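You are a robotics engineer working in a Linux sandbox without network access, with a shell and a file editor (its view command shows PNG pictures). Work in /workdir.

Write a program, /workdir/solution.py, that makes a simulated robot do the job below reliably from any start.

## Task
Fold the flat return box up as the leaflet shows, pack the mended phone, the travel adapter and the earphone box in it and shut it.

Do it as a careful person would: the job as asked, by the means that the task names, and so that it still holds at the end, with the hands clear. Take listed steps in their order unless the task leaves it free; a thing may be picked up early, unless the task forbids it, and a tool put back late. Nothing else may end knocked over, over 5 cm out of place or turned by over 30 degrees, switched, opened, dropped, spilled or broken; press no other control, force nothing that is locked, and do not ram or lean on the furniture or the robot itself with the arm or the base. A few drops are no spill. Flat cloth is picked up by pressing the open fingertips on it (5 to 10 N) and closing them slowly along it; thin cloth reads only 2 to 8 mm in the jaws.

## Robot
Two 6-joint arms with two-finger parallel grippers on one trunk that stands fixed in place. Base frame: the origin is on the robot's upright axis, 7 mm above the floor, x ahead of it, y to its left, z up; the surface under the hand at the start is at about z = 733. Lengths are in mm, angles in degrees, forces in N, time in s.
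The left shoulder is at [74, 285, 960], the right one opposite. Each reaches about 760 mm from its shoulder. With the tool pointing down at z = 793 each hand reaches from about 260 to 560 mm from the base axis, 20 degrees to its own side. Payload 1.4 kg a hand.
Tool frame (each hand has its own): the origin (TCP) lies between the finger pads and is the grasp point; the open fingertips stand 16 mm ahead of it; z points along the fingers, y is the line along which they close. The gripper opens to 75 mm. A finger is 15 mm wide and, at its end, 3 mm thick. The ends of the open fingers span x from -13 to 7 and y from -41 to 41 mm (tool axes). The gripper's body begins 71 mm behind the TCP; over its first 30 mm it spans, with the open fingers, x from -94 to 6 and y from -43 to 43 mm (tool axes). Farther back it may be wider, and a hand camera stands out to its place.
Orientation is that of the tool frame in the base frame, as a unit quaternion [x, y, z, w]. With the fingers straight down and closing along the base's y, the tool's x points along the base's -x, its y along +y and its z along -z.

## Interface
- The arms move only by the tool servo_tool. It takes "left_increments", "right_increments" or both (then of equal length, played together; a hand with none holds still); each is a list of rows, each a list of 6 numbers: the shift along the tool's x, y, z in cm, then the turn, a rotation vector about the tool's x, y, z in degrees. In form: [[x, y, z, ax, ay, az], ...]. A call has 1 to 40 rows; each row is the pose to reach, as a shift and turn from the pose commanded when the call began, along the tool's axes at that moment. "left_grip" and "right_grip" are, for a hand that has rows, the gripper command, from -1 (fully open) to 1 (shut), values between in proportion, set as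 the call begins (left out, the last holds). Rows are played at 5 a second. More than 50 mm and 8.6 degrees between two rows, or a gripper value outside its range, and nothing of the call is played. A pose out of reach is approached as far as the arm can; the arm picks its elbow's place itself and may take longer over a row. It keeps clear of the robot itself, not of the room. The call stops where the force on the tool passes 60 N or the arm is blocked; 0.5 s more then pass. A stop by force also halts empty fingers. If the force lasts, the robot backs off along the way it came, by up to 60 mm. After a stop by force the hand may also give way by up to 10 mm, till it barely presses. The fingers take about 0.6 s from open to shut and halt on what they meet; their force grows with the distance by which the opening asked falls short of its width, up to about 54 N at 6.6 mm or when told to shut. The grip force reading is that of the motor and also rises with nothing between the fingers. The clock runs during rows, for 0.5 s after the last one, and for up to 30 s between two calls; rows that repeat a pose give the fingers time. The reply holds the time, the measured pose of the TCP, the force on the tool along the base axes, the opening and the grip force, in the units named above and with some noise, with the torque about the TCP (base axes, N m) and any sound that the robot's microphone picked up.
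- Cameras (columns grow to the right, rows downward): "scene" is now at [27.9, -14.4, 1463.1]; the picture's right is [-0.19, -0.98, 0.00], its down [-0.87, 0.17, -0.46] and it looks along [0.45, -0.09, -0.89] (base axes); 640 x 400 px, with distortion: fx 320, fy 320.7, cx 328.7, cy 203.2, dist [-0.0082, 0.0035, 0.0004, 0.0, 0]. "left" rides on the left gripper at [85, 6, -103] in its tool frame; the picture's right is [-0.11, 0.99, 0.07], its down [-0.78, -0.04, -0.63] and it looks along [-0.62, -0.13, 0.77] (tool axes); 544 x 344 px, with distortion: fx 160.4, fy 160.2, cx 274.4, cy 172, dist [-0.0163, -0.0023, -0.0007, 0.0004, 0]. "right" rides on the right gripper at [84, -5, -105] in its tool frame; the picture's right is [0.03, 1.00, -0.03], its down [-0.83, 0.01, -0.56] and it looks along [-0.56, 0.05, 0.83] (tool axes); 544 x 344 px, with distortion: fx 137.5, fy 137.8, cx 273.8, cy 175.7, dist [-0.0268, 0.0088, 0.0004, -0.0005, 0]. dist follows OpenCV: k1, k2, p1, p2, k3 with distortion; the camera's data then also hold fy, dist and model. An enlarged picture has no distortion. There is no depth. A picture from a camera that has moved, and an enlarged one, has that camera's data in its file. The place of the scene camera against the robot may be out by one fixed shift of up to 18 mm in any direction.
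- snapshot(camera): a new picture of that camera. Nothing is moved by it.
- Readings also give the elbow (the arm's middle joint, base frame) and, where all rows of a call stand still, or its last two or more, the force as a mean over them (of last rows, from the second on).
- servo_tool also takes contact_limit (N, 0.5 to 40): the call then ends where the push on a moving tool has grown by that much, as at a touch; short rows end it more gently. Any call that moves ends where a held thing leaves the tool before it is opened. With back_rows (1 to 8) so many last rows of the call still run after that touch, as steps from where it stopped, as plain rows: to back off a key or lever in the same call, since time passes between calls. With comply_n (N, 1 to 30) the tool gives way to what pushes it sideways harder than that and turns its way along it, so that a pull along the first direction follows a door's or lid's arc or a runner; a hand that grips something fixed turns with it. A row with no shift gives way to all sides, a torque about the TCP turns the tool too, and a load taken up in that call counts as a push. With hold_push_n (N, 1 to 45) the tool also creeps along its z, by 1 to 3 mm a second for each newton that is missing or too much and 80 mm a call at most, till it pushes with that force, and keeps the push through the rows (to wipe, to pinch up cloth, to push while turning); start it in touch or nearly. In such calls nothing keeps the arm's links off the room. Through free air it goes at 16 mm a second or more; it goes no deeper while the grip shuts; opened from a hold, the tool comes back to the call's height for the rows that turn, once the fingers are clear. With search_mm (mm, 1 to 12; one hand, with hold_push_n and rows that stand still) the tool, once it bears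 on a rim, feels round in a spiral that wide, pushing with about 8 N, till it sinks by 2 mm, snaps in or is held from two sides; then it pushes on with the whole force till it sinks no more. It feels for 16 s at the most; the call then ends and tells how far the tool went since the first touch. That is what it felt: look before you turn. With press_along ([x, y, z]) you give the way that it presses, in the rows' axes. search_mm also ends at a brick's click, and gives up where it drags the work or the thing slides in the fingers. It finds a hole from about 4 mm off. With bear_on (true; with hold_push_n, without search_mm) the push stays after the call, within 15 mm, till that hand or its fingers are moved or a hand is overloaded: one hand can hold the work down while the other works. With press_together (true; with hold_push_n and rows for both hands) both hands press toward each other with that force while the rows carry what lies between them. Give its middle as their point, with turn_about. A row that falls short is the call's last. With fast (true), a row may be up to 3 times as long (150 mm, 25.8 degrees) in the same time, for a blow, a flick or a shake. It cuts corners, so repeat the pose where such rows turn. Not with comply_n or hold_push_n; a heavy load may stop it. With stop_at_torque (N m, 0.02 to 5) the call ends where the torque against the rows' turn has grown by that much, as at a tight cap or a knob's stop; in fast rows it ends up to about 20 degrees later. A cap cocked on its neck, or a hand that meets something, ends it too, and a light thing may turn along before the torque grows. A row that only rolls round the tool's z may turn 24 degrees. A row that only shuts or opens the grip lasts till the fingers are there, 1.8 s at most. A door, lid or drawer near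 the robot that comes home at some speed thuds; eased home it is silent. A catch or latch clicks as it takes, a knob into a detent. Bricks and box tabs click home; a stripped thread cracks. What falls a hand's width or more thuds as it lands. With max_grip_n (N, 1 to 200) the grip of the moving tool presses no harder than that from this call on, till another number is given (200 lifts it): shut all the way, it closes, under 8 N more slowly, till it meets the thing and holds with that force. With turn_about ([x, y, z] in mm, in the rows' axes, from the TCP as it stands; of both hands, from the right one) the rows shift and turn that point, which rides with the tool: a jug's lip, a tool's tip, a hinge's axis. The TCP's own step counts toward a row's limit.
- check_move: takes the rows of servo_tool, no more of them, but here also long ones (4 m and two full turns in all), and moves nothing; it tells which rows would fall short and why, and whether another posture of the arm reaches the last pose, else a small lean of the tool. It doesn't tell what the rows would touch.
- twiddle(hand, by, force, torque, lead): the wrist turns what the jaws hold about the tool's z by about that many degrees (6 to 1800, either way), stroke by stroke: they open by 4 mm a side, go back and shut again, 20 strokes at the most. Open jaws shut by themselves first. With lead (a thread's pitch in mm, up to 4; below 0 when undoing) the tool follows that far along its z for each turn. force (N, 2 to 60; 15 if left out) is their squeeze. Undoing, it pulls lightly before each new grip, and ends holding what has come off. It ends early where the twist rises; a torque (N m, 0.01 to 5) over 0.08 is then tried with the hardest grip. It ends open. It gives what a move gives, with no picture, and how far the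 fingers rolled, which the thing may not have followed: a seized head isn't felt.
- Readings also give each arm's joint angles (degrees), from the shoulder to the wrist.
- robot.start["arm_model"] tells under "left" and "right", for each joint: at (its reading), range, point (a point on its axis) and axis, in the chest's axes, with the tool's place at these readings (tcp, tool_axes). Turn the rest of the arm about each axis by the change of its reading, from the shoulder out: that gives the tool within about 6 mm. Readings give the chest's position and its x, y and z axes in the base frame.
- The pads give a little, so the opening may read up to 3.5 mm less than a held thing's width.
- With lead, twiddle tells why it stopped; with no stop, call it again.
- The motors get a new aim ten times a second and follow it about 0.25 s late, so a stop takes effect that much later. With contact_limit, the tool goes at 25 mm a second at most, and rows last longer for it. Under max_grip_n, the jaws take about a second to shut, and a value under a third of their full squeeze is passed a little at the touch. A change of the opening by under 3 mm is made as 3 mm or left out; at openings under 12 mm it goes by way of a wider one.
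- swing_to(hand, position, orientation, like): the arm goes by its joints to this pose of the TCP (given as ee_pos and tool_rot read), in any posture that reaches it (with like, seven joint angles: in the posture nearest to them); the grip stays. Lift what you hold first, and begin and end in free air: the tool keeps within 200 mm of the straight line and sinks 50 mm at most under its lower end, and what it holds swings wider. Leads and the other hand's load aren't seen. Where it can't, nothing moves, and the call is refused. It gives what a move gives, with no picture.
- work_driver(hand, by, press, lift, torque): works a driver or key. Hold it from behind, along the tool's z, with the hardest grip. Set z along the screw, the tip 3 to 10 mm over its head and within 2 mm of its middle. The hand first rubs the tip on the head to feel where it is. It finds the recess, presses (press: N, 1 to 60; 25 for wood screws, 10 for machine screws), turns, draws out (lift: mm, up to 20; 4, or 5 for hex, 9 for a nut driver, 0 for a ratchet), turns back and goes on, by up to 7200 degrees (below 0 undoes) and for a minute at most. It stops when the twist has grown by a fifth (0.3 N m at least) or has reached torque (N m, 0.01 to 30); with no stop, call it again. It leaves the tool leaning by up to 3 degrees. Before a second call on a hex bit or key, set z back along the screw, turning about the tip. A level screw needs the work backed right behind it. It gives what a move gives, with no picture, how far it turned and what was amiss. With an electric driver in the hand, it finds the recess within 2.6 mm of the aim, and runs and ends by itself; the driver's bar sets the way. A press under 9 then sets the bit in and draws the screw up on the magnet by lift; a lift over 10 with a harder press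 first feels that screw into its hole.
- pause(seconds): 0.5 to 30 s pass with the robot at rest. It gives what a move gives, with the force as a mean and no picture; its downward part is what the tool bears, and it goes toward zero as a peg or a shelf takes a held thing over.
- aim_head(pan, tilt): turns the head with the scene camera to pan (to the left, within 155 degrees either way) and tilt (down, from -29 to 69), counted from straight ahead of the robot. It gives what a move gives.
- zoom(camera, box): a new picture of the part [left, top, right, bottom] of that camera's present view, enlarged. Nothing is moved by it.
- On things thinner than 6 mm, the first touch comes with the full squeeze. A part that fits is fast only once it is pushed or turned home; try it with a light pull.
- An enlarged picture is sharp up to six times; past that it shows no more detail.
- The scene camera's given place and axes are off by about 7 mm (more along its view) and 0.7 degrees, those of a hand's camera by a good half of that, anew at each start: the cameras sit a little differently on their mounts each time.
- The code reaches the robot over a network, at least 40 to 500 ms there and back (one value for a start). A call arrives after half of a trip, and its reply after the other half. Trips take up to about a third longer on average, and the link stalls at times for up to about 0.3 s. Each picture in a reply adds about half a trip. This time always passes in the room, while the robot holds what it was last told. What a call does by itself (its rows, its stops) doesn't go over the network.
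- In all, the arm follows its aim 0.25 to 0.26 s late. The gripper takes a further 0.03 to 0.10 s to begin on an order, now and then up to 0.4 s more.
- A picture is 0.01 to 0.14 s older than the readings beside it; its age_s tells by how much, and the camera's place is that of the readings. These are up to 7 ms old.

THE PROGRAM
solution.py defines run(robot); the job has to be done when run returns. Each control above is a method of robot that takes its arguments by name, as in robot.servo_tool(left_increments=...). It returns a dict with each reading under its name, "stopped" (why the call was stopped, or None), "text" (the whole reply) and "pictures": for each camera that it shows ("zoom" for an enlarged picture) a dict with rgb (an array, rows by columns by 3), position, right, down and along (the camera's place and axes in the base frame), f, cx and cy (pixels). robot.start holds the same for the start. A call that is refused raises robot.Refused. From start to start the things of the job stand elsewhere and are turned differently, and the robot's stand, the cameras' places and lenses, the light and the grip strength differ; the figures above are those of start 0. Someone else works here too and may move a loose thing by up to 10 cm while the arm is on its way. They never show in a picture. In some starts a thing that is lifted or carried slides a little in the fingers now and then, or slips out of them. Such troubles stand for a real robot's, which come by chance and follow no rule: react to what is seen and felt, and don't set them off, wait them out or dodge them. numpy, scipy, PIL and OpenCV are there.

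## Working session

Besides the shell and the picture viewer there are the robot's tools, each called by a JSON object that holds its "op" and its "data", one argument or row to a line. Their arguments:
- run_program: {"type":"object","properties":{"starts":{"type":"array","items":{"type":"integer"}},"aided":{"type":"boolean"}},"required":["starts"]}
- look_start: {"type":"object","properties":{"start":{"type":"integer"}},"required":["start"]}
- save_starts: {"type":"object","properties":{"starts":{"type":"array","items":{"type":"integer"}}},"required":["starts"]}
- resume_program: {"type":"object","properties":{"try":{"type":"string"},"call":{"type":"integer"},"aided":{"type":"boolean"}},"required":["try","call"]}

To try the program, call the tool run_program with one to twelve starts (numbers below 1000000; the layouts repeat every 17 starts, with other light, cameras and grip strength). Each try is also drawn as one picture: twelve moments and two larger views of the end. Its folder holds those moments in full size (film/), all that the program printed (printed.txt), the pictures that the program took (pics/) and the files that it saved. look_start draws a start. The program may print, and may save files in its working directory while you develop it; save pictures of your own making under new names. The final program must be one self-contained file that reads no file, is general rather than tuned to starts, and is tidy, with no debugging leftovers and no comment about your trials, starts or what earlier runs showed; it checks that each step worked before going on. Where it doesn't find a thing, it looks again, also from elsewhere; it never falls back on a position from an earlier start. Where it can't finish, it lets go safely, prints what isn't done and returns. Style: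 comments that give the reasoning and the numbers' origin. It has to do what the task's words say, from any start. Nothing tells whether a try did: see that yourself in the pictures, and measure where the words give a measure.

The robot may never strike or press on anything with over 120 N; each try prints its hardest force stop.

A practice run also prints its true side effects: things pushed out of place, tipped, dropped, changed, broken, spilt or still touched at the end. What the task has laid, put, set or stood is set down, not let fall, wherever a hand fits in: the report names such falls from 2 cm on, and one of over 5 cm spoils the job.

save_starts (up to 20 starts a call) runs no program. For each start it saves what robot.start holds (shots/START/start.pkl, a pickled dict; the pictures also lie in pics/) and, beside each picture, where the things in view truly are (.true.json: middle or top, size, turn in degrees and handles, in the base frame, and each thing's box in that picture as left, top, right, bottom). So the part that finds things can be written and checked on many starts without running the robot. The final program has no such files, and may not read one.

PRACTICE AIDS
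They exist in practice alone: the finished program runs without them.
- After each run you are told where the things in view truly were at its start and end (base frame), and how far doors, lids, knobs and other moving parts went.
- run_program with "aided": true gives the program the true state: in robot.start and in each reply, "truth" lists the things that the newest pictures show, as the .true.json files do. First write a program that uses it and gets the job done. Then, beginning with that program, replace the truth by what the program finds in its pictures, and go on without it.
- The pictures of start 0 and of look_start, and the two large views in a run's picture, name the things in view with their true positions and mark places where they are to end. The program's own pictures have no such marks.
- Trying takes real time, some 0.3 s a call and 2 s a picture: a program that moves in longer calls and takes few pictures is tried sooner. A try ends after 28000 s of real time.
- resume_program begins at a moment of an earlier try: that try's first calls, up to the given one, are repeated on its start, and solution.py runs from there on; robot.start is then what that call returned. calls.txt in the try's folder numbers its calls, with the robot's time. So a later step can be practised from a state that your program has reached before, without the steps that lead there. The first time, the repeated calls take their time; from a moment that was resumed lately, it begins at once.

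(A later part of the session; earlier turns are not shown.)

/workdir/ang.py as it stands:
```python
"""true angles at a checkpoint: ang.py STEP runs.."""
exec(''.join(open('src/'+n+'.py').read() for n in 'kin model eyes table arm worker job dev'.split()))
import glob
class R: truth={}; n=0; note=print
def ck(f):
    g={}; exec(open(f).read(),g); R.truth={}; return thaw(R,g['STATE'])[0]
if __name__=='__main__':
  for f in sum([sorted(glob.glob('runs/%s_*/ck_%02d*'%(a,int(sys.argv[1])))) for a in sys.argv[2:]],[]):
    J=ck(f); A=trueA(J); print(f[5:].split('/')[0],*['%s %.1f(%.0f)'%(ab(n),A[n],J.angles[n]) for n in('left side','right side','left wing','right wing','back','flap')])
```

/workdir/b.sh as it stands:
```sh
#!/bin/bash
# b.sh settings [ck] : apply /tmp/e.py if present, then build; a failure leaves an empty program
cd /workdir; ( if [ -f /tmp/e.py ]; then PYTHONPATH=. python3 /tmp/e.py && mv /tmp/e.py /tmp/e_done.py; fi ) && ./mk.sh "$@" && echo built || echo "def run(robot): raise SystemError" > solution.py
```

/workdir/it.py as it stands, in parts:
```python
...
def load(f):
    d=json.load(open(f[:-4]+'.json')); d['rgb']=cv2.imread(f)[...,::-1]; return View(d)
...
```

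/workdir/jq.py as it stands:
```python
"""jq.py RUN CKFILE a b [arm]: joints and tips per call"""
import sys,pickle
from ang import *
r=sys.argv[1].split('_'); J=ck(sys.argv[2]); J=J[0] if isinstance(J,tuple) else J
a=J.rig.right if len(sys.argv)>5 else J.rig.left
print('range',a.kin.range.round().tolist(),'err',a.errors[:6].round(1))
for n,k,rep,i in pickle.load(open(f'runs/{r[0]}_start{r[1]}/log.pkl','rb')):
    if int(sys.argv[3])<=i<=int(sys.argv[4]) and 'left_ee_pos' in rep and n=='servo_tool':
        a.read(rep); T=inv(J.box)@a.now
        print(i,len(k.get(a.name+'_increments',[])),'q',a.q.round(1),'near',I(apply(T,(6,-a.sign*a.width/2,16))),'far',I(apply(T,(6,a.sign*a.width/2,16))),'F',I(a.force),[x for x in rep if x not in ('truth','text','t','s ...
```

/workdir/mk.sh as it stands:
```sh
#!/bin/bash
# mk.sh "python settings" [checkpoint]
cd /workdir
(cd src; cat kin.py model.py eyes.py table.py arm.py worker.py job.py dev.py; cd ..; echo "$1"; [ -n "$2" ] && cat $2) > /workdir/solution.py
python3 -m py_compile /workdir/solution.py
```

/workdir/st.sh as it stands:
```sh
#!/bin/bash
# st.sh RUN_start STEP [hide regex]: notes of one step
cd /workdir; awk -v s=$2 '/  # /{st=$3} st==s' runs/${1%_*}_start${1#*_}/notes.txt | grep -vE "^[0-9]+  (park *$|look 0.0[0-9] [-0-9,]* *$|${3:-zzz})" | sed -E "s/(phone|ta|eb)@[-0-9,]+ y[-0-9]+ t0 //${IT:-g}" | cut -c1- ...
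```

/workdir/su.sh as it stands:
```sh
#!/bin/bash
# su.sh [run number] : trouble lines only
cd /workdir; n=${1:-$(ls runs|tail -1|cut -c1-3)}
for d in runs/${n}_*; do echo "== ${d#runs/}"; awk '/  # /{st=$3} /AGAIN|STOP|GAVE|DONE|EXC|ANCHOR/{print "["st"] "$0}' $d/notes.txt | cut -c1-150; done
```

{"op": "run_program", "data": {
  "starts": [95,98,99,100,101,102],
  "aided": true
}}

```text
start 95: the program ran to its end; ended at 1478 s after 625 calls; force stops 0; side effects: none; picture: runs/135_start95/film.png
truly, at the start (base frame, mm): flat return box middle [434.0, -66.0, 748.0], turned 84.0 degrees; mended phone middle [362.0, 169.0, 755.0], turned 157.0 degrees; flat return box inside top [432.0, -66.0, 750.0], turned 84.0 degrees; travel adapter middle [319.0, -244.0, 757.0], turned -5.0 degrees; earphone box middle [388.0, -363.0, 757.0], turned 171.0 degrees; flat return box right lid wing middle [257.0, 60.0, 748.0], turned to 0.0 degrees (shut 90.0, open 0.0); flat return box lid middle [248.0, -45.0, 748.0], turned to -0.0 degrees (shut 90.0, open 0.0); flat return box right back ear middle [352.0, 60.0, 748.0], turned to 0.0 degrees (shut 90.0, open 0.0); flat return box left back ear middle [326.0, -171.0, 748.0], turned to 0.0 degrees (shut 90.0, open 0.0); flat return box back wall middle [338.0, -55.0, 748.0], turned to -0.0 degrees (shut 90.0, open 0.0); flat return box left lid wing middle [233.0, -150.0, 748.0], turned to 0.0 degrees (shut 90.0, open 0.0); flat return box lid flap middle [162.0, -36.0, 748.0], turned to -0.0 degrees (shut 90.0, open 0.0); flat return box left side middle [421.0, -181.0, 748.0], turned to 0.0 degrees (shut 90.0, open 0.0); flat return box right side middle [447.0, 50.0, 748.0], turned to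 0.0 degrees (shut 90.0, open 0.0); narrow blue plug middle [418.0, 206.0, 750.0], turned -115.0 degrees; flat return box left front ear middle [518.0, -192.0, 748.0], turned to -0.0 degrees (shut 90.0, open 0.0)
truly, at the end (base frame, mm): flat return box middle [372.0, 9.0, 748.0], turned -94.0 degrees; mended phone middle [406.0, 11.0, 758.0], turned 91.0 degrees; flat return box inside top [374.0, 9.0, 750.0], turned -94.0 degrees; travel adapter middle [361.0, 39.0, 760.0], turned 89.0 degrees; earphone box middle [359.0, -35.0, 760.0], turned -89.0 degrees; green charging lead middle [324.0, 472.0, 749.0]; blue charging lead middle [318.0, 275.0, 749.0]; narrow green plug middle [391.0, 408.0, 750.0], turned -139.0 degrees; wide blue plug middle [417.0, 337.0, 751.0], turned -63.0 degrees; wide green plug middle [440.0, 447.0, 751.0], turned -110.0 degrees; narrow blue plug middle [418.0, 206.0, 750.0], turned -115.0 degrees; flat return box left side middle [378.0, 101.0, 773.0], turned to 89.3 degrees (shut 90.0, open 0.0); flat return box right side middle [366.0, -83.0, 773.0], turned to 89.6 degrees (shut 90.0, open 0.0); flat return box left lid wing middle [444.0, 89.0, 849.0], turned to 98.0 degrees (shut 90.0, open 0.0); flat return box right lid wing middle [433.0, -79.0, 849.0], turned to 100.2 degrees (shut 90.0, open 0.0); flat return box right front ear middle [300.0, -49.0, 773.0], turned to 89.6 degrees (shut 90.0, open 0.0)
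truly, parts that move: flat return box right lid wing turns from 90 (shut) to 0 (open) degrees: 0 at the start, 0 to 172 on the way, 100.2 at the end; flat return box lid turns from 90 (shut) to 0 (open) degrees: -0 at the start, -1.9 to 87.8 on the way, 52.8 at the end; flat return box right back ear turns from 90 (shut) to 0 (open) degrees: 0 at the start, -76.3 to 145.3 on the way, 86.8 at the end; flat return box left back ear turns from 90 (shut) to 0 (open) degrees: 0 at the start, -77.4 to 149.4 on the way, 87.4 at the end; flat return box back wall turns from 90 (shut) to 0 (open) degrees: -0 at the start, -0.9 to 90.5 on the way, 51.8 at the end; flat return box left lid wing turns from 90 (shut) to 0 (open) degrees: 0 at the start, 0 to 168.3 on the way, 98 at the end; flat return box lid flap turns from 90 (shut) to 0 (open) degrees: -0 at the start, -0 to 105.4 on the way, 16.8 at the end; flat return box left side turns from 90 (shut) to 0 (open) degrees: 0 at the start, 0 to 160.6 on the way, 89.3 at the end

start 98: the program ran to its end; ended at 1208 s after 463 calls; force stops 0; side effects: none; picture: runs/135_start98/film.png
truly, at the start (base frame, mm): flat return box middle [441.0, -67.0, 732.0], turned -99.0 degrees; mended phone middle [381.0, 206.0, 738.0], turned -147.0 degrees; flat return box inside top [443.0, -67.0, 733.0], turned -99.0 degrees; travel adapter middle [469.0, -325.0, 742.0], turned 67.0 degrees; earphone box middle [300.0, -314.0, 740.0], turned 157.0 degrees; flat return box left front ear middle [363.0, 63.0, 732.0], turned to -0.0 degrees (shut 90.0, open 0.0); flat return box wall top middle [319.0, -47.0, 732.0], turned to -0.0 degrees (shut 90.0, open 0.0); flat return box inner wall middle [292.0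, -43.0, 732.0], turned to -0.0 degrees (shut 90.0, open 0.0); flat return box front wall middle [346.0, -52.0, 732.0], turned to -0.0 degrees (shut 90.0, open 0.0); flat return box left side middle [459.0, 48.0, 732.0], turned to 0.0 degrees (shut 90.0, open 0.0); flat return box right front ear middle [327.0, -166.0, 732.0], turned to -0.0 degrees (shut 90.0, open 0.0); flat return box right side middle [423.0, -181.0, 732.0], turned to 0.0 degrees (shut 90.0, open 0.0); flat return box right back ear middle [518.0, -196.0, 732.0], turned to 0.0 degrees (shut 90.0, open 0.0); flat return box left back ear middle [554.0, 33.0, 732.0], turned to 0.0 degrees (shut 90.0, open 0.0); narrow blue plug middle [430.0, 274.0, 734.0], turned -106.0 degrees; wide blue plug middle [412.0, 305.0, 735.0], turned -152.0 degrees
truly, at the end (base frame, mm): flat return box middle [413.0, -20.0, 732.0], turned -91.0 degrees; blue charging lead middle [335.0, 339.0, 732.0]; green charging lead middle [372.0, 464.0, 732.0]; wide blue plug middle [412.0, 305.0, 735.0], turned -152.0 degrees; narrow blue plug middle [430.0, 274.0, 734.0], turned -106.0 degrees; narrow green plug middle [474.0, 433.0, 734.0], turned -83.0 degrees; wide green plug middle [478.0, 471.0, 735.0], turned -107.0 degrees; flat return box right side middle [412.0, -111.0, 756.0], turned to 90.4 degrees (shut 90.0, open 0.0); flat return box left side middle [414.0, 72.0, 756.0], turned to 89.8 degrees (shut 90.0, open 0.0); flat return box right lid wing middle [416.0, -104.0, 761.0], turned to 97.1 degrees (shut 90.0, open 0.0); flat return box left lid wing middle [418.0, 65.0, 761.0], turned to 97.8 degrees (shut 90.0, open 0.0); flat return box wall top middle [344.0, -19.0, 781.0], turned to 92.4 degrees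 (shut 90.0, open 0.0); flat return box front wall middle [341.0, -19.0, 756.0], turned to 89.4 degrees (shut 90.0, open 0.0); flat return box inner wall middle [348.0, -19.0, 756.0], turned to 86.8 degrees (shut 90.0, open 0.0); flat return box lid flap middle [353.0, -19.0, 758.0], turned to 86.0 degrees (shut 90.0, open 0.0); charger switch middle [627.0, 488.0, 793.0], slid to 0.0 (shut 0.0, open 14.0)
truly, parts that move: flat return box left front ear turns from 90 (shut) to 0 (open) degrees: -0 at the start, -78 to 140.5 on the way, 89.6 at the end; flat return box wall top turns from 90 (shut) to 0 (open) degrees: -0 at the start, -0 to 98.2 on the way, 92.4 at the end; flat return box inner wall turns from 90 (shut) to 0 (open) degrees: -0 at the start, -0 to 108.4 on the way, 86.8 at the end; flat return box front wall turns from 90 (shut) to 0 (open) degrees: -0 at the start, -0 to 90.6 on the way, 89.4 at the end; flat return box left side turns from 90 (shut) to 0 (open) degrees: 0 at the start, 0 to 160.8 on the way, 89.8 at the end; flat return box right front ear turns from 90 (shut) to 0 (open) degrees: -0 at the start, -78.3 to 144 on the way, 89.6 at the end; flat return box right side turns from 90 (shut) to 0 (open) degrees: 0 at the start, 0 to 160.9 on the way, 90.4 at the end; flat return box right back ear turns from 90 (shut) to 0 (open) degrees: 0 at the start, -78.3 to 149.7 on the way, 89.5 at the end

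start 99: the program ran to its end; ended at 1192 s after 481 calls; force stops 0; side effects: none; picture: runs/135_start99/film.png
truly, at the start (base frame, mm): flat return box middle [351.0, -86.0, 748.0], turned -85.0 degrees; mended phone middle [350.0, 209.0, 755.0], turned -97.0 degrees; flat return box inside top [353.0, -86.0, 750.0], turned -85.0 degrees; travel adapter middle [457.0, -282.0, 757.0], turned -129.0 degrees; earphone box middle [609.0, -266.0, 758.0], turned -168.0 degrees; flat return box left side middle [342.0, 30.0, 748.0], turned to 0.0 degrees (shut 90.0, open 0.0); flat return box left front ear middle [245.0, 22.0, 748.0], turned to -0.0 degrees (shut 90.0, open 0.0); flat return box right side middle [361.0, -201.0, 748.0], turned to 0.0 degrees (shut 90.0, open 0.0); flat return box right front ear middle [264.0, -209.0, 748.0], turned to -0.0 degrees (shut 90.0, open 0.0); flat return box left back ear middle [437.0, 38.0, 748.0], turned to 0.0 degrees (shut 90.0, open 0.0); flat return box right back ear middle [456.0, -193.0, 748.0], turned to 0.0 degrees (shut 90.0, open 0.0); flat return box front wall middle [255.0, -94.0, 748.0], turned to -0.0 degrees (shut 90.0, open 0.0); flat return box wall top middle [228.0, -96.0, 748.0], turned to -0.0 degrees (shut 90.0, open 0.0); flat return box inner wall middle [200.0, -98.0, 748.0], turned to -0.0 degrees (shut 90.0, open 0.0); flat return box back wall middle [447.0, -78.0, 748.0], turned to -0.0 degrees (shut 90.0, open 0.0); flat return box left lid wing middle [532.0, 35.0, 748.0], turned to 0.0 degrees (shut 90.0, open 0.0)
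truly, at the end (base frame, mm): flat return box middle [392.0, 52.0, 748.0], turned -86.0 degrees; blue charging lead middle [338.0, 325.0, 749.0]; green charging lead middle [373.0, 435.0, 749.0]; wide blue plug middle [399.0, 380.0, 751.0], turned -91.0 degrees; narrow blue plug middle [460.0, 353.0, 751.0], turned -76.0 degrees; flat return box left side middle [385.0, 143.0, 773.0], turned to 89.9 degrees (shut 90.0, open 0.0); wide green plug middle [463.0, 471.0, 751.0], turned -85.0 degrees; flat return box left lid wing middle [390.0, 136.0, 777.0], turned to 97.7 degrees (shut 90.0, open 0.0); narrow green plug middle [485.0, 437.0, 751.0], turned -102.0 degrees; flat return box wall top middle [323.0, 46.0, 797.0], turned to 89.6 degrees (shut 90.0, open 0.0); flat return box front wall middle [320.0, 46.0, 773.0], turned to 89.4 degrees (shut 90.0, open 0.0); flat return box lid flap middle [332.0, 47.0, 774.0], turned to 86.0 degrees (shut 90.0, open 0.0); flat return box lid middle [399.0, 52.0, 796.0], turned to 93.7 degrees (shut 90.0, open 0.0); flat return box back wall middle [464.0, 57.0, 773.0], turned to 87.5 degrees (shut 90.0, open 0.0); charger switch middle [580.0, 549.0, 810.0], slid to 0.0 (shut 0.0, open 14.0); flat return box right side middle [399.0, -39.0, 773.0], turned to 91.2 degrees (shut 90.0, open 0.0)
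truly, parts that move: flat return box left side turns from 90 (shut) to 0 (open) degrees: 0 at the start, 0 to 160.4 on the way, 89.9 at the end; flat return box left front ear turns from 90 (shut) to 0 (open) degrees: -0 at the start, -76.7 to 150.4 on the way, 89.6 at the end; flat return box right side turns from 90 (shut) to 0 (open) degrees: 0 at the start, 0 to 160.5 on the way, 91.2 at the end; flat return box right front ear turns from 90 (shut) to 0 (open) degrees: -0 at the start, -77 to 151.6 on the way, 89.6 at the end; flat return box left back ear turns from 90 (shut) to 0 (open) degrees: 0 at the start, -76.7 to 150.5 on the way, 89.4 at the end; flat return box right back ear turns from 90 (shut) to 0 (open) degrees: 0 at the start, -77 to 152.1 on the way, 89.5 at the end; flat return box front wall turns from 90 (shut) to 0 (open) degrees: -0 at the start, -0 to 90.6 on the way, 89.4 at the end; flat return box wall top turns from 90 (shut) to 0 (open) degrees: -0 at the start, -0 to 98.3 on the way, 89.6 at the end

start 100: the program ran to its end; ended at 1308 s after 499 calls; force stops 0; side effects: none; picture: runs/135_start100/film.png
truly, at the start (base frame, mm): flat return box middle [382.0, -148.0, 746.0], turned -109.0 degrees; mended phone middle [547.0, 120.0, 752.0], turned -163.0 degrees; flat return box inside top [383.0, -149.0, 747.0], turned -109.0 degrees; travel adapter middle [264.0, -360.0, 756.0], turned -36.0 degrees; earphone box middle [386.0, -351.0, 754.0], turned -15.0 degrees; flat return box left front ear middle [327.0, -7.0, 746.0], turned to -0.0 degrees (shut 90.0, open 0.0); flat return box inner wall middle [238.0, -99.0, 746.0], turned to -0.0 degrees (shut 90.0, open 0.0); flat return box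 wall top middle [264.0, -108.0, 746.0], turned to -0.0 degrees (shut 90.0, open 0.0); flat return box front wall middle [290.0, -117.0, 746.0], turned to -0.0 degrees (shut 90.0, open 0.0); flat return box left side middle [419.0, -39.0, 746.0], turned to 0.0 degrees (shut 90.0, open 0.0); flat return box right side middle [344.0, -258.0, 746.0], turned to 0.0 degrees (shut 90.0, open 0.0); flat return box right back ear middle [434.0, -289.0, 746.0], turned to 0.0 degrees (shut 90.0, open 0.0); flat return box right front ear middle [252.0, -226.0, 746.0], turned to -0.0 degrees (shut 90.0, open 0.0); flat return box right lid wing middle [527.0, -310.0, 746.0], turned to 0.0 degrees (shut 90.0, open 0.0); flat return box left back ear middle [510.0, -70.0, 746.0], turned to 0.0 degrees (shut 90.0, open 0.0); flat return box back wall middle [473.0, -180.0, 746.0], turned to -0.0 degrees (shut 90.0, open 0.0)
truly, at the end (base frame, mm): flat return box middle [398.0, 23.0, 746.0], turned -90.0 degrees; green charging lead middle [345.0, 469.0, 746.0]; blue charging lead middle [342.0, 254.0, 746.0]; narrow green plug middle [435.0, 400.0, 748.0], turned -122.0 degrees; wide blue plug middle [440.0, 300.0, 749.0], turned -72.0 degrees; wide green plug middle [449.0, 469.0, 749.0], turned -84.0 degrees; narrow blue plug middle [448.0, 198.0, 748.0], turned -112.0 degrees; flat return box left side middle [398.0, 115.0, 770.0], turned to 90.0 degrees (shut 90.0, open 0.0); flat return box left lid wing middle [403.0, 109.0, 774.0], turned to 95.2 degrees (shut 90.0, open 0.0); flat return box right side middle [397.0, -67.0, 770.0], turned to 91.5 degrees (shut 90.0, open 0.0); flat return box right lid wing middle [402.0, -62.0, 774.0], turned to 93.7 degrees (shut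 90.0, open 0.0); flat return box wall top middle [329.0, 24.0, 795.0], turned to 90.7 degrees (shut 90.0, open 0.0); flat return box front wall middle [326.0, 24.0, 770.0], turned to 89.4 degrees (shut 90.0, open 0.0); flat return box inner wall middle [333.0, 24.0, 771.0], turned to 88.4 degrees (shut 90.0, open 0.0); flat return box lid flap middle [338.0, 24.0, 771.0], turned to 85.5 degrees (shut 90.0, open 0.0); charger switch middle [617.0, 486.0, 807.0], slid to 0.0 (shut 0.0, open 14.0)
truly, parts that move: flat return box left front ear turns from 90 (shut) to 0 (open) degrees: -0 at the start, -76.8 to 151 on the way, 89.6 at the end; flat return box inner wall turns from 90 (shut) to 0 (open) degrees: -0 at the start, -0 to 107.3 on the way, 88.4 at the end; flat return box wall top turns from 90 (shut) to 0 (open) degrees: -0 at the start, -0 to 98.5 on the way, 90.7 at the end; flat return box front wall turns from 90 (shut) to 0 (open) degrees: -0 at the start, -0 to 90.6 on the way, 89.4 at the end; flat return box left side turns from 90 (shut) to 0 (open) degrees: 0 at the start, 0 to 160.4 on the way, 90 at the end; flat return box right side turns from 90 (shut) to 0 (open) degrees: 0 at the start, 0 to 160.7 on the way, 91.5 at the end; flat return box right back ear turns from 90 (shut) to 0 (open) degrees: 0 at the start, -77.7 to 149.7 on the way, 89.5 at the end; flat return box right front ear turns from 90 (shut) to 0 (open) degrees: -0 at the start, -77.7 to 152.4 on the way, 89.6 at the end

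start 101: the program ran to its end; ended at 1319 s after 488 calls; force stops 0; side effects: none; picture: runs/135_start101/film.png
truly, at the start (base frame, mm): flat return box middle [441.0, -94.0, 749.0], turned -107.0 degrees; mended phone middle [368.0, 223.0, 756.0], turned 71.0 degrees; flat return box inside top [442.0, -95.0, 750.0], turned -107.0 degrees; travel adapter middle [338.0, -320.0, 758.0], turned 169.0 degrees; earphone box middle [523.0, -320.0, 757.0], turned -131.0 degrees; flat return box inner wall middle [296.0, -50.0, 749.0], turned to -0.0 degrees (shut 90.0, open 0.0); flat return box wall top middle [322.0, -58.0, 749.0], turned to -0.0 degrees (shut 90.0, open 0.0); flat return box front wall middle [349.0, -66.0, 749.0], turned to -0.0 degrees (shut 90.0, open 0.0); flat return box left front ear middle [382.0, 45.0, 749.0], turned to -0.0 degrees (shut 90.0, open 0.0); flat return box right front ear middle [314.0, -177.0, 749.0], turned to -0.0 degrees (shut 90.0, open 0.0); flat return box right side middle [407.0, -205.0, 749.0], turned to 0.0 degrees (shut 90.0, open 0.0); flat return box left side middle [475.0, 17.0, 749.0], turned to 0.0 degrees (shut 90.0, open 0.0); flat return box right back ear middle [499.0, -233.0, 749.0], turned to 0.0 degrees (shut 90.0, open 0.0); flat return box back wall middle [533.0, -122.0, 749.0], turned to -0.0 degrees (shut 90.0, open 0.0); flat return box left back ear middle [566.0, -11.0, 749.0], turned to 0.0 degrees (shut 90.0, open 0.0); flat return box right lid wing middle [592.0, -251.0, 749.0], turned to 0.0 degrees (shut 90.0, open 0.0)
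truly, at the end (base frame, mm): flat return box middle [405.0, 91.0, 749.0], turned -88.0 degrees; blue charging lead middle [358.0, 350.0, 750.0]; green charging lead middle [333.0, 470.0, 750.0]; narrow green plug middle [425.0, 412.0, 751.0], turned -87.0 degrees; wide blue plug middle [461.0, 376.0, 752.0], turned -90.0 degrees; flat return box left side middle [402.0, 183.0, 774.0], turned to 90.0 degrees (shut 90.0, open 0.0); narrow blue plug middle [462.0, 301.0, 751.0], turned -109.0 degrees; flat return box left lid wing middle [407.0, 176.0, 777.0], turned to 98.3 degrees (shut 90.0, open 0.0); flat return box wall top middle [337.0, 89.0, 798.0], turned to 90.9 degrees (shut 90.0, open 0.0); flat return box front wall middle [333.0, 89.0, 774.0], turned to 89.4 degrees (shut 90.0, open 0.0); flat return box inner wall middle [340.0, 89.0, 774.0], turned to 88.2 degrees (shut 90.0, open 0.0); flat return box lid flap middle [345.0, 89.0, 772.0], turned to 84.9 degrees (shut 90.0, open 0.0); flat return box lid middle [412.0, 91.0, 795.0], turned to 94.8 degrees (shut 90.0, open 0.0); flat return box back wall middle [478.0, 93.0, 774.0], turned to 87.6 degrees (shut 90.0, open 0.0); charger switch middle [561.0, 570.0, 810.0], slid to 0.0 (shut 0.0, open 14.0); flat return box right lid wing middle [413.0, 6.0, 777.0], turned to 95.6 degrees (shut 90.0, open 0.0)
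truly, parts that move: flat return box inner wall turns from 90 (shut) to 0 (open) degrees: -0 at the start, -0 to 109 on the way, 88.2 at the end; flat return box wall top turns from 90 (shut) to 0 (open) degrees: -0 at the start, -0 to 98.4 on the way, 90.9 at the end; flat return box front wall turns from 90 (shut) to 0 (open) degrees: -0 at the start, -0 to 90.6 on the way, 89.4 at the end; flat return box left front ear turns from 90 (shut) to 0 (open) degrees: -0 at the start, -77.3 to 152.7 on the way, 89.6 at the end; flat return box right front ear turns from 90 (shut) to 0 (open) degrees: -0 at the start, -76.9 to 152.2 on the way, 89.6 at the end; flat return box right side turns from 90 (shut) to 0 (open) degrees: 0 at the start, 0 to 160.4 on the way, 91.5 at the end; flat return box left side turns from 90 (shut) to 0 (open) degrees: 0 at the start, 0 to 160.6 on the way, 90 at the end; flat return box right back ear turns from 90 (shut) to 0 (open) degrees: 0 at the start, -76.8 to 147.3 on the way, 89.5 at the end

start 102: the program ran to its end; ended at 1219 s after 479 calls; force stops 0; side effects: none; picture: runs/135_start102/film.png
truly, at the start (base frame, mm): flat return box middle [382.0, 5.0, 735.0], turned -134.0 degrees; mended phone middle [324.0, 227.0, 742.0], turned 143.0 degrees; flat return box inside top [383.0, 3.0, 736.0], turned -134.0 degrees; travel adapter middle [528.0, -341.0, 745.0], turned 60.0 degrees; earphone box middle [386.0, -300.0, 743.0], turned -143.0 degrees; flat return box front wall middle [313.0, 72.0, 735.0], turned to -0.0 degrees (shut 90.0, open 0.0); flat return box right front ear middle [232.0, -11.0, 735.0], turned to -0.0 degrees (shut 90.0, open 0.0); flat return box wall top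 middle [293.0, 91.0, 735.0], turned to -0.0 degrees (shut 90.0, open 0.0); flat return box inner wall middle [273.0, 110.0, 735.0], turned to -0.0 degrees (shut 90.0, open 0.0); flat return box right back ear middle [371.0, -145.0, 735.0], turned to 0.0 degrees (shut 90.0, open 0.0); flat return box right side middle [302.0, -79.0, 735.0], turned to 0.0 degrees (shut 90.0, open 0.0); flat return box right lid wing middle [446.0, -203.0, 735.0], turned to 0.0 degrees (shut 90.0, open 0.0); flat return box left front ear middle [393.0, 156.0, 735.0], turned to -0.0 degrees (shut 90.0, open 0.0); flat return box left side middle [463.0, 88.0, 735.0], turned to 0.0 degrees (shut 90.0, open 0.0); flat return box back wall middle [451.0, -62.0, 735.0], turned to -0.0 degrees (shut 90.0, open 0.0); flat return box lid middle [517.0, -125.0, 735.0], turned to -0.0 degrees (shut 90.0, open 0.0)
truly, at the end (base frame, mm): flat return box inside top [395.0, 60.0, 736.0], turned -86.0 degrees; blue charging lead middle [326.0, 347.0, 736.0]; green charging lead middle [322.0, 495.0, 736.0]; narrow blue plug middle [422.0, 335.0, 737.0], turned -84.0 degrees; narrow green plug middle [410.0, 443.0, 737.0], turned -96.0 degrees; wide blue plug middle [438.0, 354.0, 738.0], turned -93.0 degrees; wide green plug middle [440.0, 507.0, 738.0], turned -96.0 degrees; flat return box left side middle [388.0, 152.0, 760.0], turned to 90.0 degrees (shut 90.0, open 0.0); flat return box left lid wing middle [393.0, 145.0, 762.0], turned to 97.0 degrees (shut 90.0, open 0.0); flat return box wall top middle [325.0, 56.0, 784.0], turned to 91.1 degrees (shut 90.0, open 0.0); flat return box front wall middle [322.0, 56.0, 760.0], turned to 89.4 degrees (shut 90.0, open 0.0); flat return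 box inner wall middle [329.0, 56.0, 760.0], turned to 88.0 degrees (shut 90.0, open 0.0); flat return box lid flap middle [334.0, 57.0, 758.0], turned to 84.6 degrees (shut 90.0, open 0.0); flat return box lid middle [401.0, 61.0, 781.0], turned to 95.1 degrees (shut 90.0, open 0.0); charger switch middle [546.0, 574.0, 796.0], slid to 0.0 (shut 0.0, open 14.0); flat return box back wall middle [466.0, 65.0, 760.0], turned to 87.6 degrees (shut 90.0, open 0.0)
truly, parts that move: flat return box front wall turns from 90 (shut) to 0 (open) degrees: -0 at the start, -0 to 90.6 on the way, 89.4 at the end; flat return box right front ear turns from 90 (shut) to 0 (open) degrees: -0 at the start, -76.6 to 151.1 on the way, 89.6 at the end; flat return box wall top turns from 90 (shut) to 0 (open) degrees: -0 at the start, -0 to 98.4 on the way, 91.1 at the end; flat return box inner wall turns from 90 (shut) to 0 (open) degrees: -0 at the start, -0 to 107.6 on the way, 88 at the end; flat return box right back ear turns from 90 (shut) to 0 (open) degrees: 0 at the start, -76.6 to 149.2 on the way, 89.5 at the end; flat return box right side turns from 90 (shut) to 0 (open) degrees: 0 at the start, 0 to 160.4 on the way, 91.1 at the end; flat return box right lid wing turns from 90 (shut) to 0 (open) degrees: 0 at the start, 0 to 162.5 on the way, 94.4 at the end; flat return box left front ear turns from 90 (shut) to 0 (open) degrees: -0 at the start, -77.1 to 151.2 on the way, 89.6 at the end
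```

```bash
cd /workdir && ./su.sh 135; grep -hE "tipped r.*front=|back r|front up|look.* front [0-9]+/[0-9]+ *$" runs/135*/notes.txt | cut -c1-110
```

```text
== 135_start100
[9] 239 AGAIN wing_in it did not hold
[16] 496 DONE
== 135_start101
[16] 485 DONE
== 135_start102
[6] 156 AGAIN ear_in it did not hold
[16] 476 DONE
== 135_start95
[16] 508 AGAIN shut the flap has not gone in
[16] 541 AGAIN shut the lid has not followed the finger
[16] 624 AGAIN shut the flap has not gone in
[16] 624 GAVE UP 16 shutting the lid
== 135_start98
[3] 125 AGAIN ear_in it did not hold
[16] 460 DONE
== 135_start99
[16] 478 DONE
161  tipped r -66,-90,39 F -1,0,2 w2 front=47 back=-50 rock=49 BOX -59,1,1 
162  back r -31,-91,15 F -2,-1,0 w2 front=22 back=-1 rock=1 
169  look 0.01 0,0,0 front 22/22
175  front up l -94,56,81 F -1,-1,-2 front=71 top=6 inner=5 
160  tipped r -67,-93,39 F 1,0,0 w2 front=48 back=-50 rs=90 rock=49 BOX -60,0,0 
161  back r -33,-92,16 F -2,-2,0 w2 front=23 back=-1 rock=0 
168  look 0.01 -1,0,0 front 22/22
174  front up l -93,55,83 F -2,1,-1 front=73 top=6 inner=5 
170  tipped r -66,-92,37 F 1,0,0 w2 front=47 back=-50 ls=89 rock=49 BOX -60,0,0 
171  back r -34,-91,16 F -3,-1,0 w2 front=22 back=-1 rock=0 
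178  look 0.01 1,0,-1 front 23/22
184  front up l -92,54,84 F -1,0,-2 front=74 top=6 inner=5 
198  tipped r -65,-92,37 F 1,0,1 w2 front=48 back=-50 rock=49 BOX -61,0,0 
199  back r -35,-91,14 F -3,0,0 w2 front=22 back=0 rock=0 
206  look 0.01 0,0,0 front 21/22
212  front up l -94,56,82 F -2,1,-1 front=70 top=6 inner=5 BOX 1,5,0 
165  tipped r -68,-94,41 F -4,-1,12 w2 front=48 back=-49 ls=89 lfe=86 rs=90 rfe=87 rock=48 BOX -60,-2,0 
166  back r -33,-94,16 F -4,-2,0 w2 front=21 back=-0 lfe=84 rfe=85 rock=0 
173  look 0.01 -1,0,0 front 19/21
179  front up l -93,56,82 F -1,0,-2 front=74 top=6 inner=4 lfe=88 rfe=88 
173  tipped r -66,-92,36 F 1,0,0 w2 front=47 back=-50 rock=49 BOX -59,-1,0 
174  back r -33,-90,14 F -1,0,0 w2 front=22 back=-2 rock=1 
181  look 0.01 1,1,0 front 23/22
187  front up l -93,55,84 F -3,2,-1 front=73 top=6 inner=5 
```

```bash
cd /workdir && ./st.sh 135_95 16 | head -48; echo; ./st.sh 135_99 16 | sed -n 7,36p
```

```text
440  # 16 shut 431,-34,0
445  pinch r -3,-90,26 F -1,0,0 w2 
446  brought r -3,-90,26 F 0,-1,3 w2 
451  look 0.01 0,0,0 ls 89/89 rs 89/89
454 LOOK! 0.01 0,0,0 rock 0/0 back 35/42 lid 10/0 flap 54/57
458  stop r -85,-6,1 F -3,-3,16 
459  astride l 200,17,108 F 0,1,0 w72 
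460  swing l -43,12,130 F 0,-1,3 w72 back=90 lid=50 flap=9 BOX -3,-9,-1 
464 LOOK! 0.01 1,0,-1 back 92/90 lid 53/54 flap 40/16
471  stop r 81,23,5 F 0,0,7 lid=55 flap=15 lbe=90 rbe=90 BOX -4,2,1 
474 LOOK! 0.01 0,-1,0 back 92/90 lid 65/68 flap 45/36
474  bend -45,13,103 near 25,22 p 0,0,-2 l -55,18,96 F 1,0,1 w56 lid=68 flap=36 
479 LOOK! 0.01 0,0,0 back 92/90 lid 69/72 flap 45/36
479  bend -41,15,97 near 10,11 p 1,-1,0 l -41,15,95 F 1,1,0 w56 lid=72 
484 LOOK! 0.01 0,0,1 back 92/90 lid 70/74 flap 45/29
484  bend -32,17,92 near -10,5 p 0,1,0 l -21,16,95 F 0,0,0 w56 flap=29 
487  in -33,17,88 p 0,0,1 l -35,21,84 F -1,-1,-1 w56 lid=80 
490  in -35,17,84 p 0,0,1 l -32,16,86 F 0,0,0 w56 
491  in -36,17,80 p 0,0,1 l -35,16,81 F 0,0,0 w56 lid=82 
493  in -37,17,76 p 0,0,0 l -36,16,77 F 1,0,0 w56 
494  in -38,18,72 p 0,0,0 l -39,16,72 F 1,0,0 w56 lid=86 
496  in -38,18,68 p 1,-1,-1 l -39,17,70 F 0,1,3 w56 flap=23 
498 LOOK! 0.09 -8,-2,0 back 82/90 lid 90/87 flap 45/22
498 AT shut:1444 tuck:1503
505  park back=52 lid=52 flap=18 lbe=87 rbe=87 BOX -30,20,-10 
506 LOOK! 0.27 9,-1,2 rock 0/0 back 41/52 lid 67/52 flap 60/18
507  look 0.01 -1,0,0 rock 0/0 back 48/52 lid 57/52 flap 18/18
508 AGAIN shut the flap has not gone in
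513  pinch l -41,92,29 F 0,0,1 w2 
514  brought l -41,92,30 F -1,1,0 w2 
519  look 0.01 1,0,0 ls 89/89 rs 90/89
522 LOOK! 0.03 1,0,0 rock 0/0 back 52/52 lid 48/52 flap 62/18
526  stop r -83,-6,1 F -3,-1,14 
527  astride l 84,-1,170 F -1,3,13 w72 back=56 lid=65 flap=68 BOX 24,-22,0 
528  swing l -11,5,148 F 3,1,8 w73 lid=61 flap=29 lbe=100 rbe=98 BOX -1,-20,1 
532 LOOK! 0.48 10,4,-2 back 85/66 lid 39/60 flap 53/22
533 LOOK! 0.01 0,0,0 back 69/66 lid 57/60 flap 46/22
533 AT shut:1441 lower_lid:1842
539  park back=51 lid=52 flap=22 lbe=87 rbe=87 
540 LOOK! 0.01 -1,0,-1 rock 0/0 back 47/51 lid 57/52 flap 67/22
541 AGAIN shut the lid has not followed the finger
546  pinch r -40,-92,28 F 0,0,2 w2 
547  brought r -40,-92,28 F -1,-1,5 w2 
552  look 0.08 1,0,-1 ls 89/89 rs 90/90
555 LOOK! 0.02 -1,0,-1 rock 0/0 back 51/51 lid 51/52 flap 36/22
559  stop r -82,-6,1 F -3,-1,12 
560  astride l 68,13,124 F 0,0,2 w72 back=45 lid=59 flap=29 
561  swing l -59,16,120 F -1,0,0 w72 back=84 lid=70 flap=27 rbe=89 BOX -1,6,4 

425  stop r -86,-9,1 F -3,-1,14 
426  astride l 198,17,104 F -1,1,0 w72 
427  swing l -49,18,120 F -1,1,2 w72 back=90 lid=57 flap=56 BOX -3,0,0 
431  look 0.01 1,0,1 back 92/90 lid 59/60 flap 57/54
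437  stop r 81,25,4 F 0,1,9 lid=60 flap=54 BOX -3,0,-1 
440  look 0.02 0,0,1 back 91/90 lid 63/64 flap 63/64
440  bend -33,14,103 near 13,23 p 0,0,-2 l -43,19,98 F 1,0,1 w56 lid=64 flap=64 
445  look 0.03 0,0,0 back 89/88 lid 66/65 flap 64/67
445  bend -45,20,98 near 14,25 p 1,0,0 l -43,21,97 F 2,-1,1 w56 back=88 flap=67 
450  look 0.02 1,1,0 back 88/88 lid 67/66 flap 82/82
450  bend -37,19,94 near 6,28 p 1,0,1 l -36,21,92 F -3,2,1 w56 flap=82 
455  look 0.02 1,0,0 back 89/88 lid 64/65 flap 98/93
455  bend -28,18,91 near -1,30 p 3,-2,-1 l -31,20,90 F -4,1,3 w56 flap=93 
460 LOOK! 0.01 1,0,0 back 89/88 lid 64/65 flap 114/104
460  bend -25,19,90 near -7,30 p 3,-2,-1 l -26,20,88 F -4,2,2 w56 flap=104 
461  in -26,19,86 p 3,-2,-1 l -26,18,87 F -2,1,2 w56 lid=66 flap=108 
462  in -28,19,83 p 3,-2,-1 l -28,19,83 F -1,2,0 w56 lid=68 
463  in -29,19,79 p 3,-2,-1 l -29,19,79 F -1,1,0 w56 lid=70 
464  in -30,19,75 p 3,-2,-1 l -30,19,76 F -1,1,0 w56 
465  in -31,19,71 p 3,-2,-1 l -31,19,72 F -1,1,1 w56 lid=74 
466  in -31,20,68 p 3,-2,-1 l -32,19,68 F -2,2,2 w56 
468  look 0.01 1,1,0 back 90/88 lid 76/77 flap 115/106
469  home l -34,19,60 F -1,0,3 w57 lid=82 flap=101 
470  home l -40,20,57 F 0,0,2 w67 lid=88 flap=90 BOX -4,2,0 
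471  home p 0,-1,-7 l -40,20,53 F 1,0,4 w72 lid=94 flap=86 BOX -4,2,0 
472  pressed l -41,20,53 F 1,0,3 w72 BOX -4,2,0 
473  free l -40,49,112 F 0,0,-1 w72 BOX -4,2,0 
475  park BOX -4,2,0 
478  look 0.01 -1,0,1 back 88/88 lid 95/94
478 DONE
```

```bash
cd /workdir && ./b.sh "TRIES=1;FINE=1" runs/135_start95/ck_16_440.txt
```

```text
built
```

{"op": "resume_program", "data": {
  "try": "runs/135_start95",
  "call": 440,
  "aided": true
}}

```text
start 95: the program ran to its end; ended at 1305 s after 122 calls; force stops 0; side effects: none; picture: runs/136_start95/film.png
truly, at the start (base frame, mm): flat return box middle [434.0, -66.0, 748.0], turned 84.0 degrees; mended phone middle [362.0, 169.0, 755.0], turned 157.0 degrees; flat return box inside top [432.0, -66.0, 750.0], turned 84.0 degrees; travel adapter middle [319.0, -244.0, 757.0], turned -5.0 degrees; earphone box middle [388.0, -363.0, 757.0], turned 171.0 degrees; flat return box right lid wing middle [257.0, 60.0, 748.0], turned to 0.0 degrees (shut 90.0, open 0.0); flat return box lid middle [248.0, -45.0, 748.0], turned to -0.0 degrees (shut 90.0, open 0.0); flat return box right back ear middle [352.0, 60.0, 748.0], turned to 0.0 degrees (shut 90.0, open 0.0); flat return box left back ear middle [326.0, -171.0, 748.0], turned to 0.0 degrees (shut 90.0, open 0.0); flat return box back wall middle [338.0, -55.0, 748.0], turned to -0.0 degrees (shut 90.0, open 0.0); flat return box left lid wing middle [233.0, -150.0, 748.0], turned to 0.0 degrees (shut 90.0, open 0.0); flat return box lid flap middle [162.0, -36.0, 748.0], turned to -0.0 degrees (shut 90.0, open 0.0); flat return box left side middle [421.0, -181.0, 748.0], turned to 0.0 degrees (shut 90.0, open 0.0); flat return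 box right side middle [447.0, 50.0, 748.0], turned to 0.0 degrees (shut 90.0, open 0.0); narrow blue plug middle [418.0, 206.0, 750.0], turned -115.0 degrees; flat return box left front ear middle [518.0, -192.0, 748.0], turned to -0.0 degrees (shut 90.0, open 0.0)
truly, at the end (base frame, mm): flat return box middle [503.0, 50.0, 748.0], turned -140.0 degrees; mended phone middle [532.0, 29.0, 758.0], turned 42.0 degrees; flat return box inside top [504.0, 49.0, 750.0], turned -140.0 degrees; travel adapter middle [515.0, 88.0, 760.0], turned 41.0 degrees; earphone box middle [459.0, 40.0, 760.0], turned -138.0 degrees; green charging lead middle [324.0, 472.0, 749.0]; blue charging lead middle [318.0, 275.0, 749.0]; narrow green plug middle [391.0, 408.0, 750.0], turned -139.0 degrees; wide blue plug middle [417.0, 337.0, 751.0], turned -63.0 degrees; wide green plug middle [440.0, 447.0, 751.0], turned -110.0 degrees; narrow blue plug middle [418.0, 206.0, 750.0], turned -115.0 degrees; charger switch middle [585.0, 470.0, 809.0], slid to 0.0 (shut 0.0, open 14.0); flat return box wall top middle [459.0, 103.0, 797.0], turned to 89.8 degrees (shut 90.0, open 0.0); flat return box front wall middle [457.0, 105.0, 773.0], turned to 89.4 degrees (shut 90.0, open 0.0); flat return box left front ear middle [507.0, 143.0, 773.0], turned to 89.6 degrees (shut 90.0, open 0.0); flat return box inner wall middle [461.0, 100.0, 773.0], turned to 89.3 degrees (shut 90.0, open 0.0)
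truly, parts that move: flat return box right lid wing turns from 90 (shut) to 0 (open) degrees: 0 at the start, 0 to 172 on the way, 100.2 at the end; flat return box lid turns from 90 (shut) to 0 (open) degrees: -0 at the start, -1.9 to 78.6 on the way, 46.3 at the end; flat return box right back ear turns from 90 (shut) to 0 (open) degrees: 0 at the start, -76.3 to 145.3 on the way, 86.6 at the end; flat return box left back ear turns from 90 (shut) to 0 (open) degrees: 0 at the start, -77.4 to 149.4 on the way, 87.4 at the end; flat return box back wall turns from 90 (shut) to 0 (open) degrees: -0 at the start, -0.9 to 90.5 on the way, 51.2 at the end; flat return box left lid wing turns from 90 (shut) to 0 (open) degrees: 0 at the start, 0 to 168.3 on the way, 98.2 at the end; flat return box lid flap turns from 90 (shut) to 0 (open) degrees: -0 at the start, -0 to 105.4 on the way, 57.4 at the end; flat return box left side turns from 90 (shut) to 0 (open) degrees: 0 at the start, 0 to 160.6 on the way, 89.3 at the end
```

```bash
cd /workdir && ./st.sh 136_95 16 | head -24
```

```text
440  # 16 shut 431,-34,0
440  park lid=0.2 lfe=89.6 rbe=85.6 
445  pinch r -3,-90,24 F -1,1,0 w2 
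446  z 2,144,26,94,94 r -4,-89,25 F -2,-1,1 w2 
447  z 4,144,28,94,96 r -6,-85,27 F -2,-1,-1 w2 back=40.8 rock=1.0 BOX -3,5,0 phone@38,5,12 y90 t1 ta@-19,33,14 y90 t1 eb@-19,-43,15 y-90 t1 
448  z 4,144,28,94,96 r -8,-81,27 F -3,-1,0 w2 BOX -5,9,0 phone@39,6,12 y90 t1 ta@-19,34,14 y90 t1 eb@-19,-43,15 y-90 t1 
449  z 4,144,28,94,96 r -11,-75,28 F -3,0,-1 w2 BOX -7,15,0 phone@38,6,13 y90 t1 ta@-19,34,14 y90 t1 eb@-19,-43,15 y-90 t1 
450  z 4,144,28,94,96 r -13,-69,27 F -2,-2,-1 w2 BOX -9,20,0 phone@38,6,13 y90 t1 ta@-19,34,14 y90 t1 eb@-19,-42,15 y-90 t1 
451  z 4,144,28,94,96 r -15,-65,28 F -2,-2,0 w2 BOX -11,25,0 phone@38,5,13 y90 t1 ta@-19,33,14 y90 t1 eb@-19,-43,15 y-91 t1 
452  z 4,144,28,94,96 r -16,-60,27 F -3,-1,0 w2 BOX -12,30,0 phone@38,6,12 y90 t1 ta@-19,34,14 y90 t1 eb@-20,-43,15 y-90 t1 
453  brought r -3,-90,24 F 0,-2,2 w2 back=41.8 rock=0.0 
457  park 
458  look 0.01 0,0,0 ls 90/89 rs 89/89
461 LOOK! 0.01 0,0,-1 rock 0/0 back 36/42 lid 9/0 flap 55/57
465  stop r -84,-5,1 F -2,-1,16 
466  astride l 201,14,103 F -1,0,0 w72 
467  fine 177,17,105 lid at 158,-1,78 l 175,17,96 F -1,1,1 w72 flap=58.2 
468  fine 152,17,123 lid at 143,1,92 l 150,14,123 F 1,-1,0 w72 back=51.3 flap=57.5 
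469  fine 129,17,138 lid at 126,-1,104 l 122,18,135 F 3,-1,1 w72 back=60.7 lid=2.0 
470  fine 103,17,148 lid at 110,0,110 l 96,19,145 F 3,0,1 w72 lid=3.3 
471  fine 76,17,153 lid at 95,0,114 l 72,19,150 F 3,0,2 w72 lid=4.6 
472  fine 48,17,153 lid at 78,0,116 l 44,19,153 F 3,0,2 w72 lid=6.0 
473  fine 19,17,149 lid at 62,0,116 l 18,19,151 F 2,0,4 w72 lid=7.9 
474  fine -4,17,145 lid at 46,0,112 l -6,21,138 F 4,0,1 w72 lid=21.5 
```

```bash
cd /workdir && ./st.sh 136_95 16 | sed -n 25,31p;  python3 jq.py 136_95 runs/135_start95/ck_16_440.txt 472 478 | cut -c1-110; python3 - <<'E'
import pickle
for n,k,rep,i in pickle.load(open('/workdir/runs/136_start95/log.pkl','rb')):
    if 470<=i<=479: print(i,[(t['name'][16:],round(t['now'])) for t in rep.get('truth',[]) if t['name'].endswith(('flap','lid','back wall','lid wing'))],[ (t['centre'],t['yaw'],t['tilt']) for t in rep.get('truth',[]) if t['name']=='flat return box'])
E
```

```text
475  fine -20,17,141 lid at 35,0,110 l -21,21,136 F 0,1,0 w72 back=59.7 lid=30.6 rock=1.0 phone@37,6,14 y90 t1 
476  fine -34,17,135 lid at 25,0,102 l -35,21,131 F 0,2,0 w72 lid=41.0 
477  fine -44,17,128 lid at 18,1,90 l -46,19,123 F -1,0,1 w72 back=60.7 lid=52.5 rock=0.0 BOX -2,1,3 
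478  swing l -51,18,119 F 0,1,2 w72 lid=58.6 flap=54.3 BOX -1,3,5 
482 LOOK! 0.01 0,0,-1 back 92/61 lid 60/60 flap 58/54
490  stop r 81,25,4 F -2,-1,14 back=90.5 flap=53.7 lbe=90.0 rbe=90.0 BOX -8,1,0 
493  look 0.02 -2,1,1 back 91/89 lid 66/66 flap 57/58
range [[-148.0, 173.0], [-88.0, 118.0], [2.0, 175.0], [-88.0, 88.0], [2.0, 178.0], [-118.0, 118.0]] err [-0.5 
472 3 q [ 31.8  27.5  88.4  33.7  69.  -56.7] near -1,55,141 far 69,54,158 F 3,0,2 ["left joints allow a turn 
473 3 q [ 33.2  22.7  95.8  30.5  68.4 -54.5] near -28,54,140 far 43,54,156 F 2,0,4 ["left joints allow a turn
474 3 q [ 33.3  20.7 101.5  28.4  65.2 -53.4] near -53,57,129 far 19,56,141 F 4,0,1 ["left joints allow a turn
475 2 q [ 32.   21.5 100.6  32.2  59.7 -52.3] near -68,57,131 far 4,56,134 F 0,0,0 ["left joints allow a turn 
476 2 q [ 30.3  23.2 100.1  35.   53.5 -51.3] near -83,57,129 far -11,57,124 F 0,2,0 ["left joints allow a tur
477 2 q [ 29.1  28.2  95.3  41.9  48.2 -51. ] near -94,55,127 far -23,55,111 F -1,0,1 ["left joints allow a tu
478 3 q [ 27.7  34.9  87.4  51.7  43.3 -52.3] near -98,55,129 far -31,54,102 F 0,1,2 ["left joints allow a tur
470 [('lid flap', 57), ('lid', 3), ('left lid wing', 98), ('right lid wing', 100)] [([420.0, -1.0, 748.0], -91.0, 0)]
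471 [('lid flap', 57), ('lid', 5), ('left lid wing', 98), ('right lid wing', 100)] [([420.0, -1.0, 748.0], -91.0, 0)]
472 [('lid flap', 57), ('lid', 6), ('left lid wing', 98), ('right lid wing', 100)] [([420.0, -1.0, 748.0], -91.0, 0)]
473 [('lid flap', 57), ('lid', 8), ('left lid wing', 98), ('right lid wing', 100)] [([420.0, -1.0, 748.0], -91.0, 0)]
474 [('lid flap', 57), ('lid', 22), ('left lid wing', 98), ('right lid wing', 100)] [([420.0, 1.0, 748.0], -90.0, 0)]
475 [('lid flap', 57), ('lid', 31), ('left lid wing', 98), ('right lid wing', 100)] [([420.0, 0.0, 749.0], -90.0, 1)]
476 [('lid flap', 57), ('lid', 41), ('left lid wing', 98), ('right lid wing', 100)] [([420.0, 1.0, 749.0], -90.0, 1)]
477 [('lid flap', 57), ('lid', 52), ('left lid wing', 98), ('right lid wing', 100)] [([420.0, 1.0, 748.0], -89.0, 0)]
478 [('lid flap', 54), ('lid', 59), ('left lid wing', 98), ('right lid wing', 100)] [([421.0, 3.0, 748.0], -87.0, 0)]
479 [('lid flap', 54), ('lid', 60), ('left lid wing', 98), ('right lid wing', 100)] [([417.0, 4.0, 748.0], -87.0, 0)]
```

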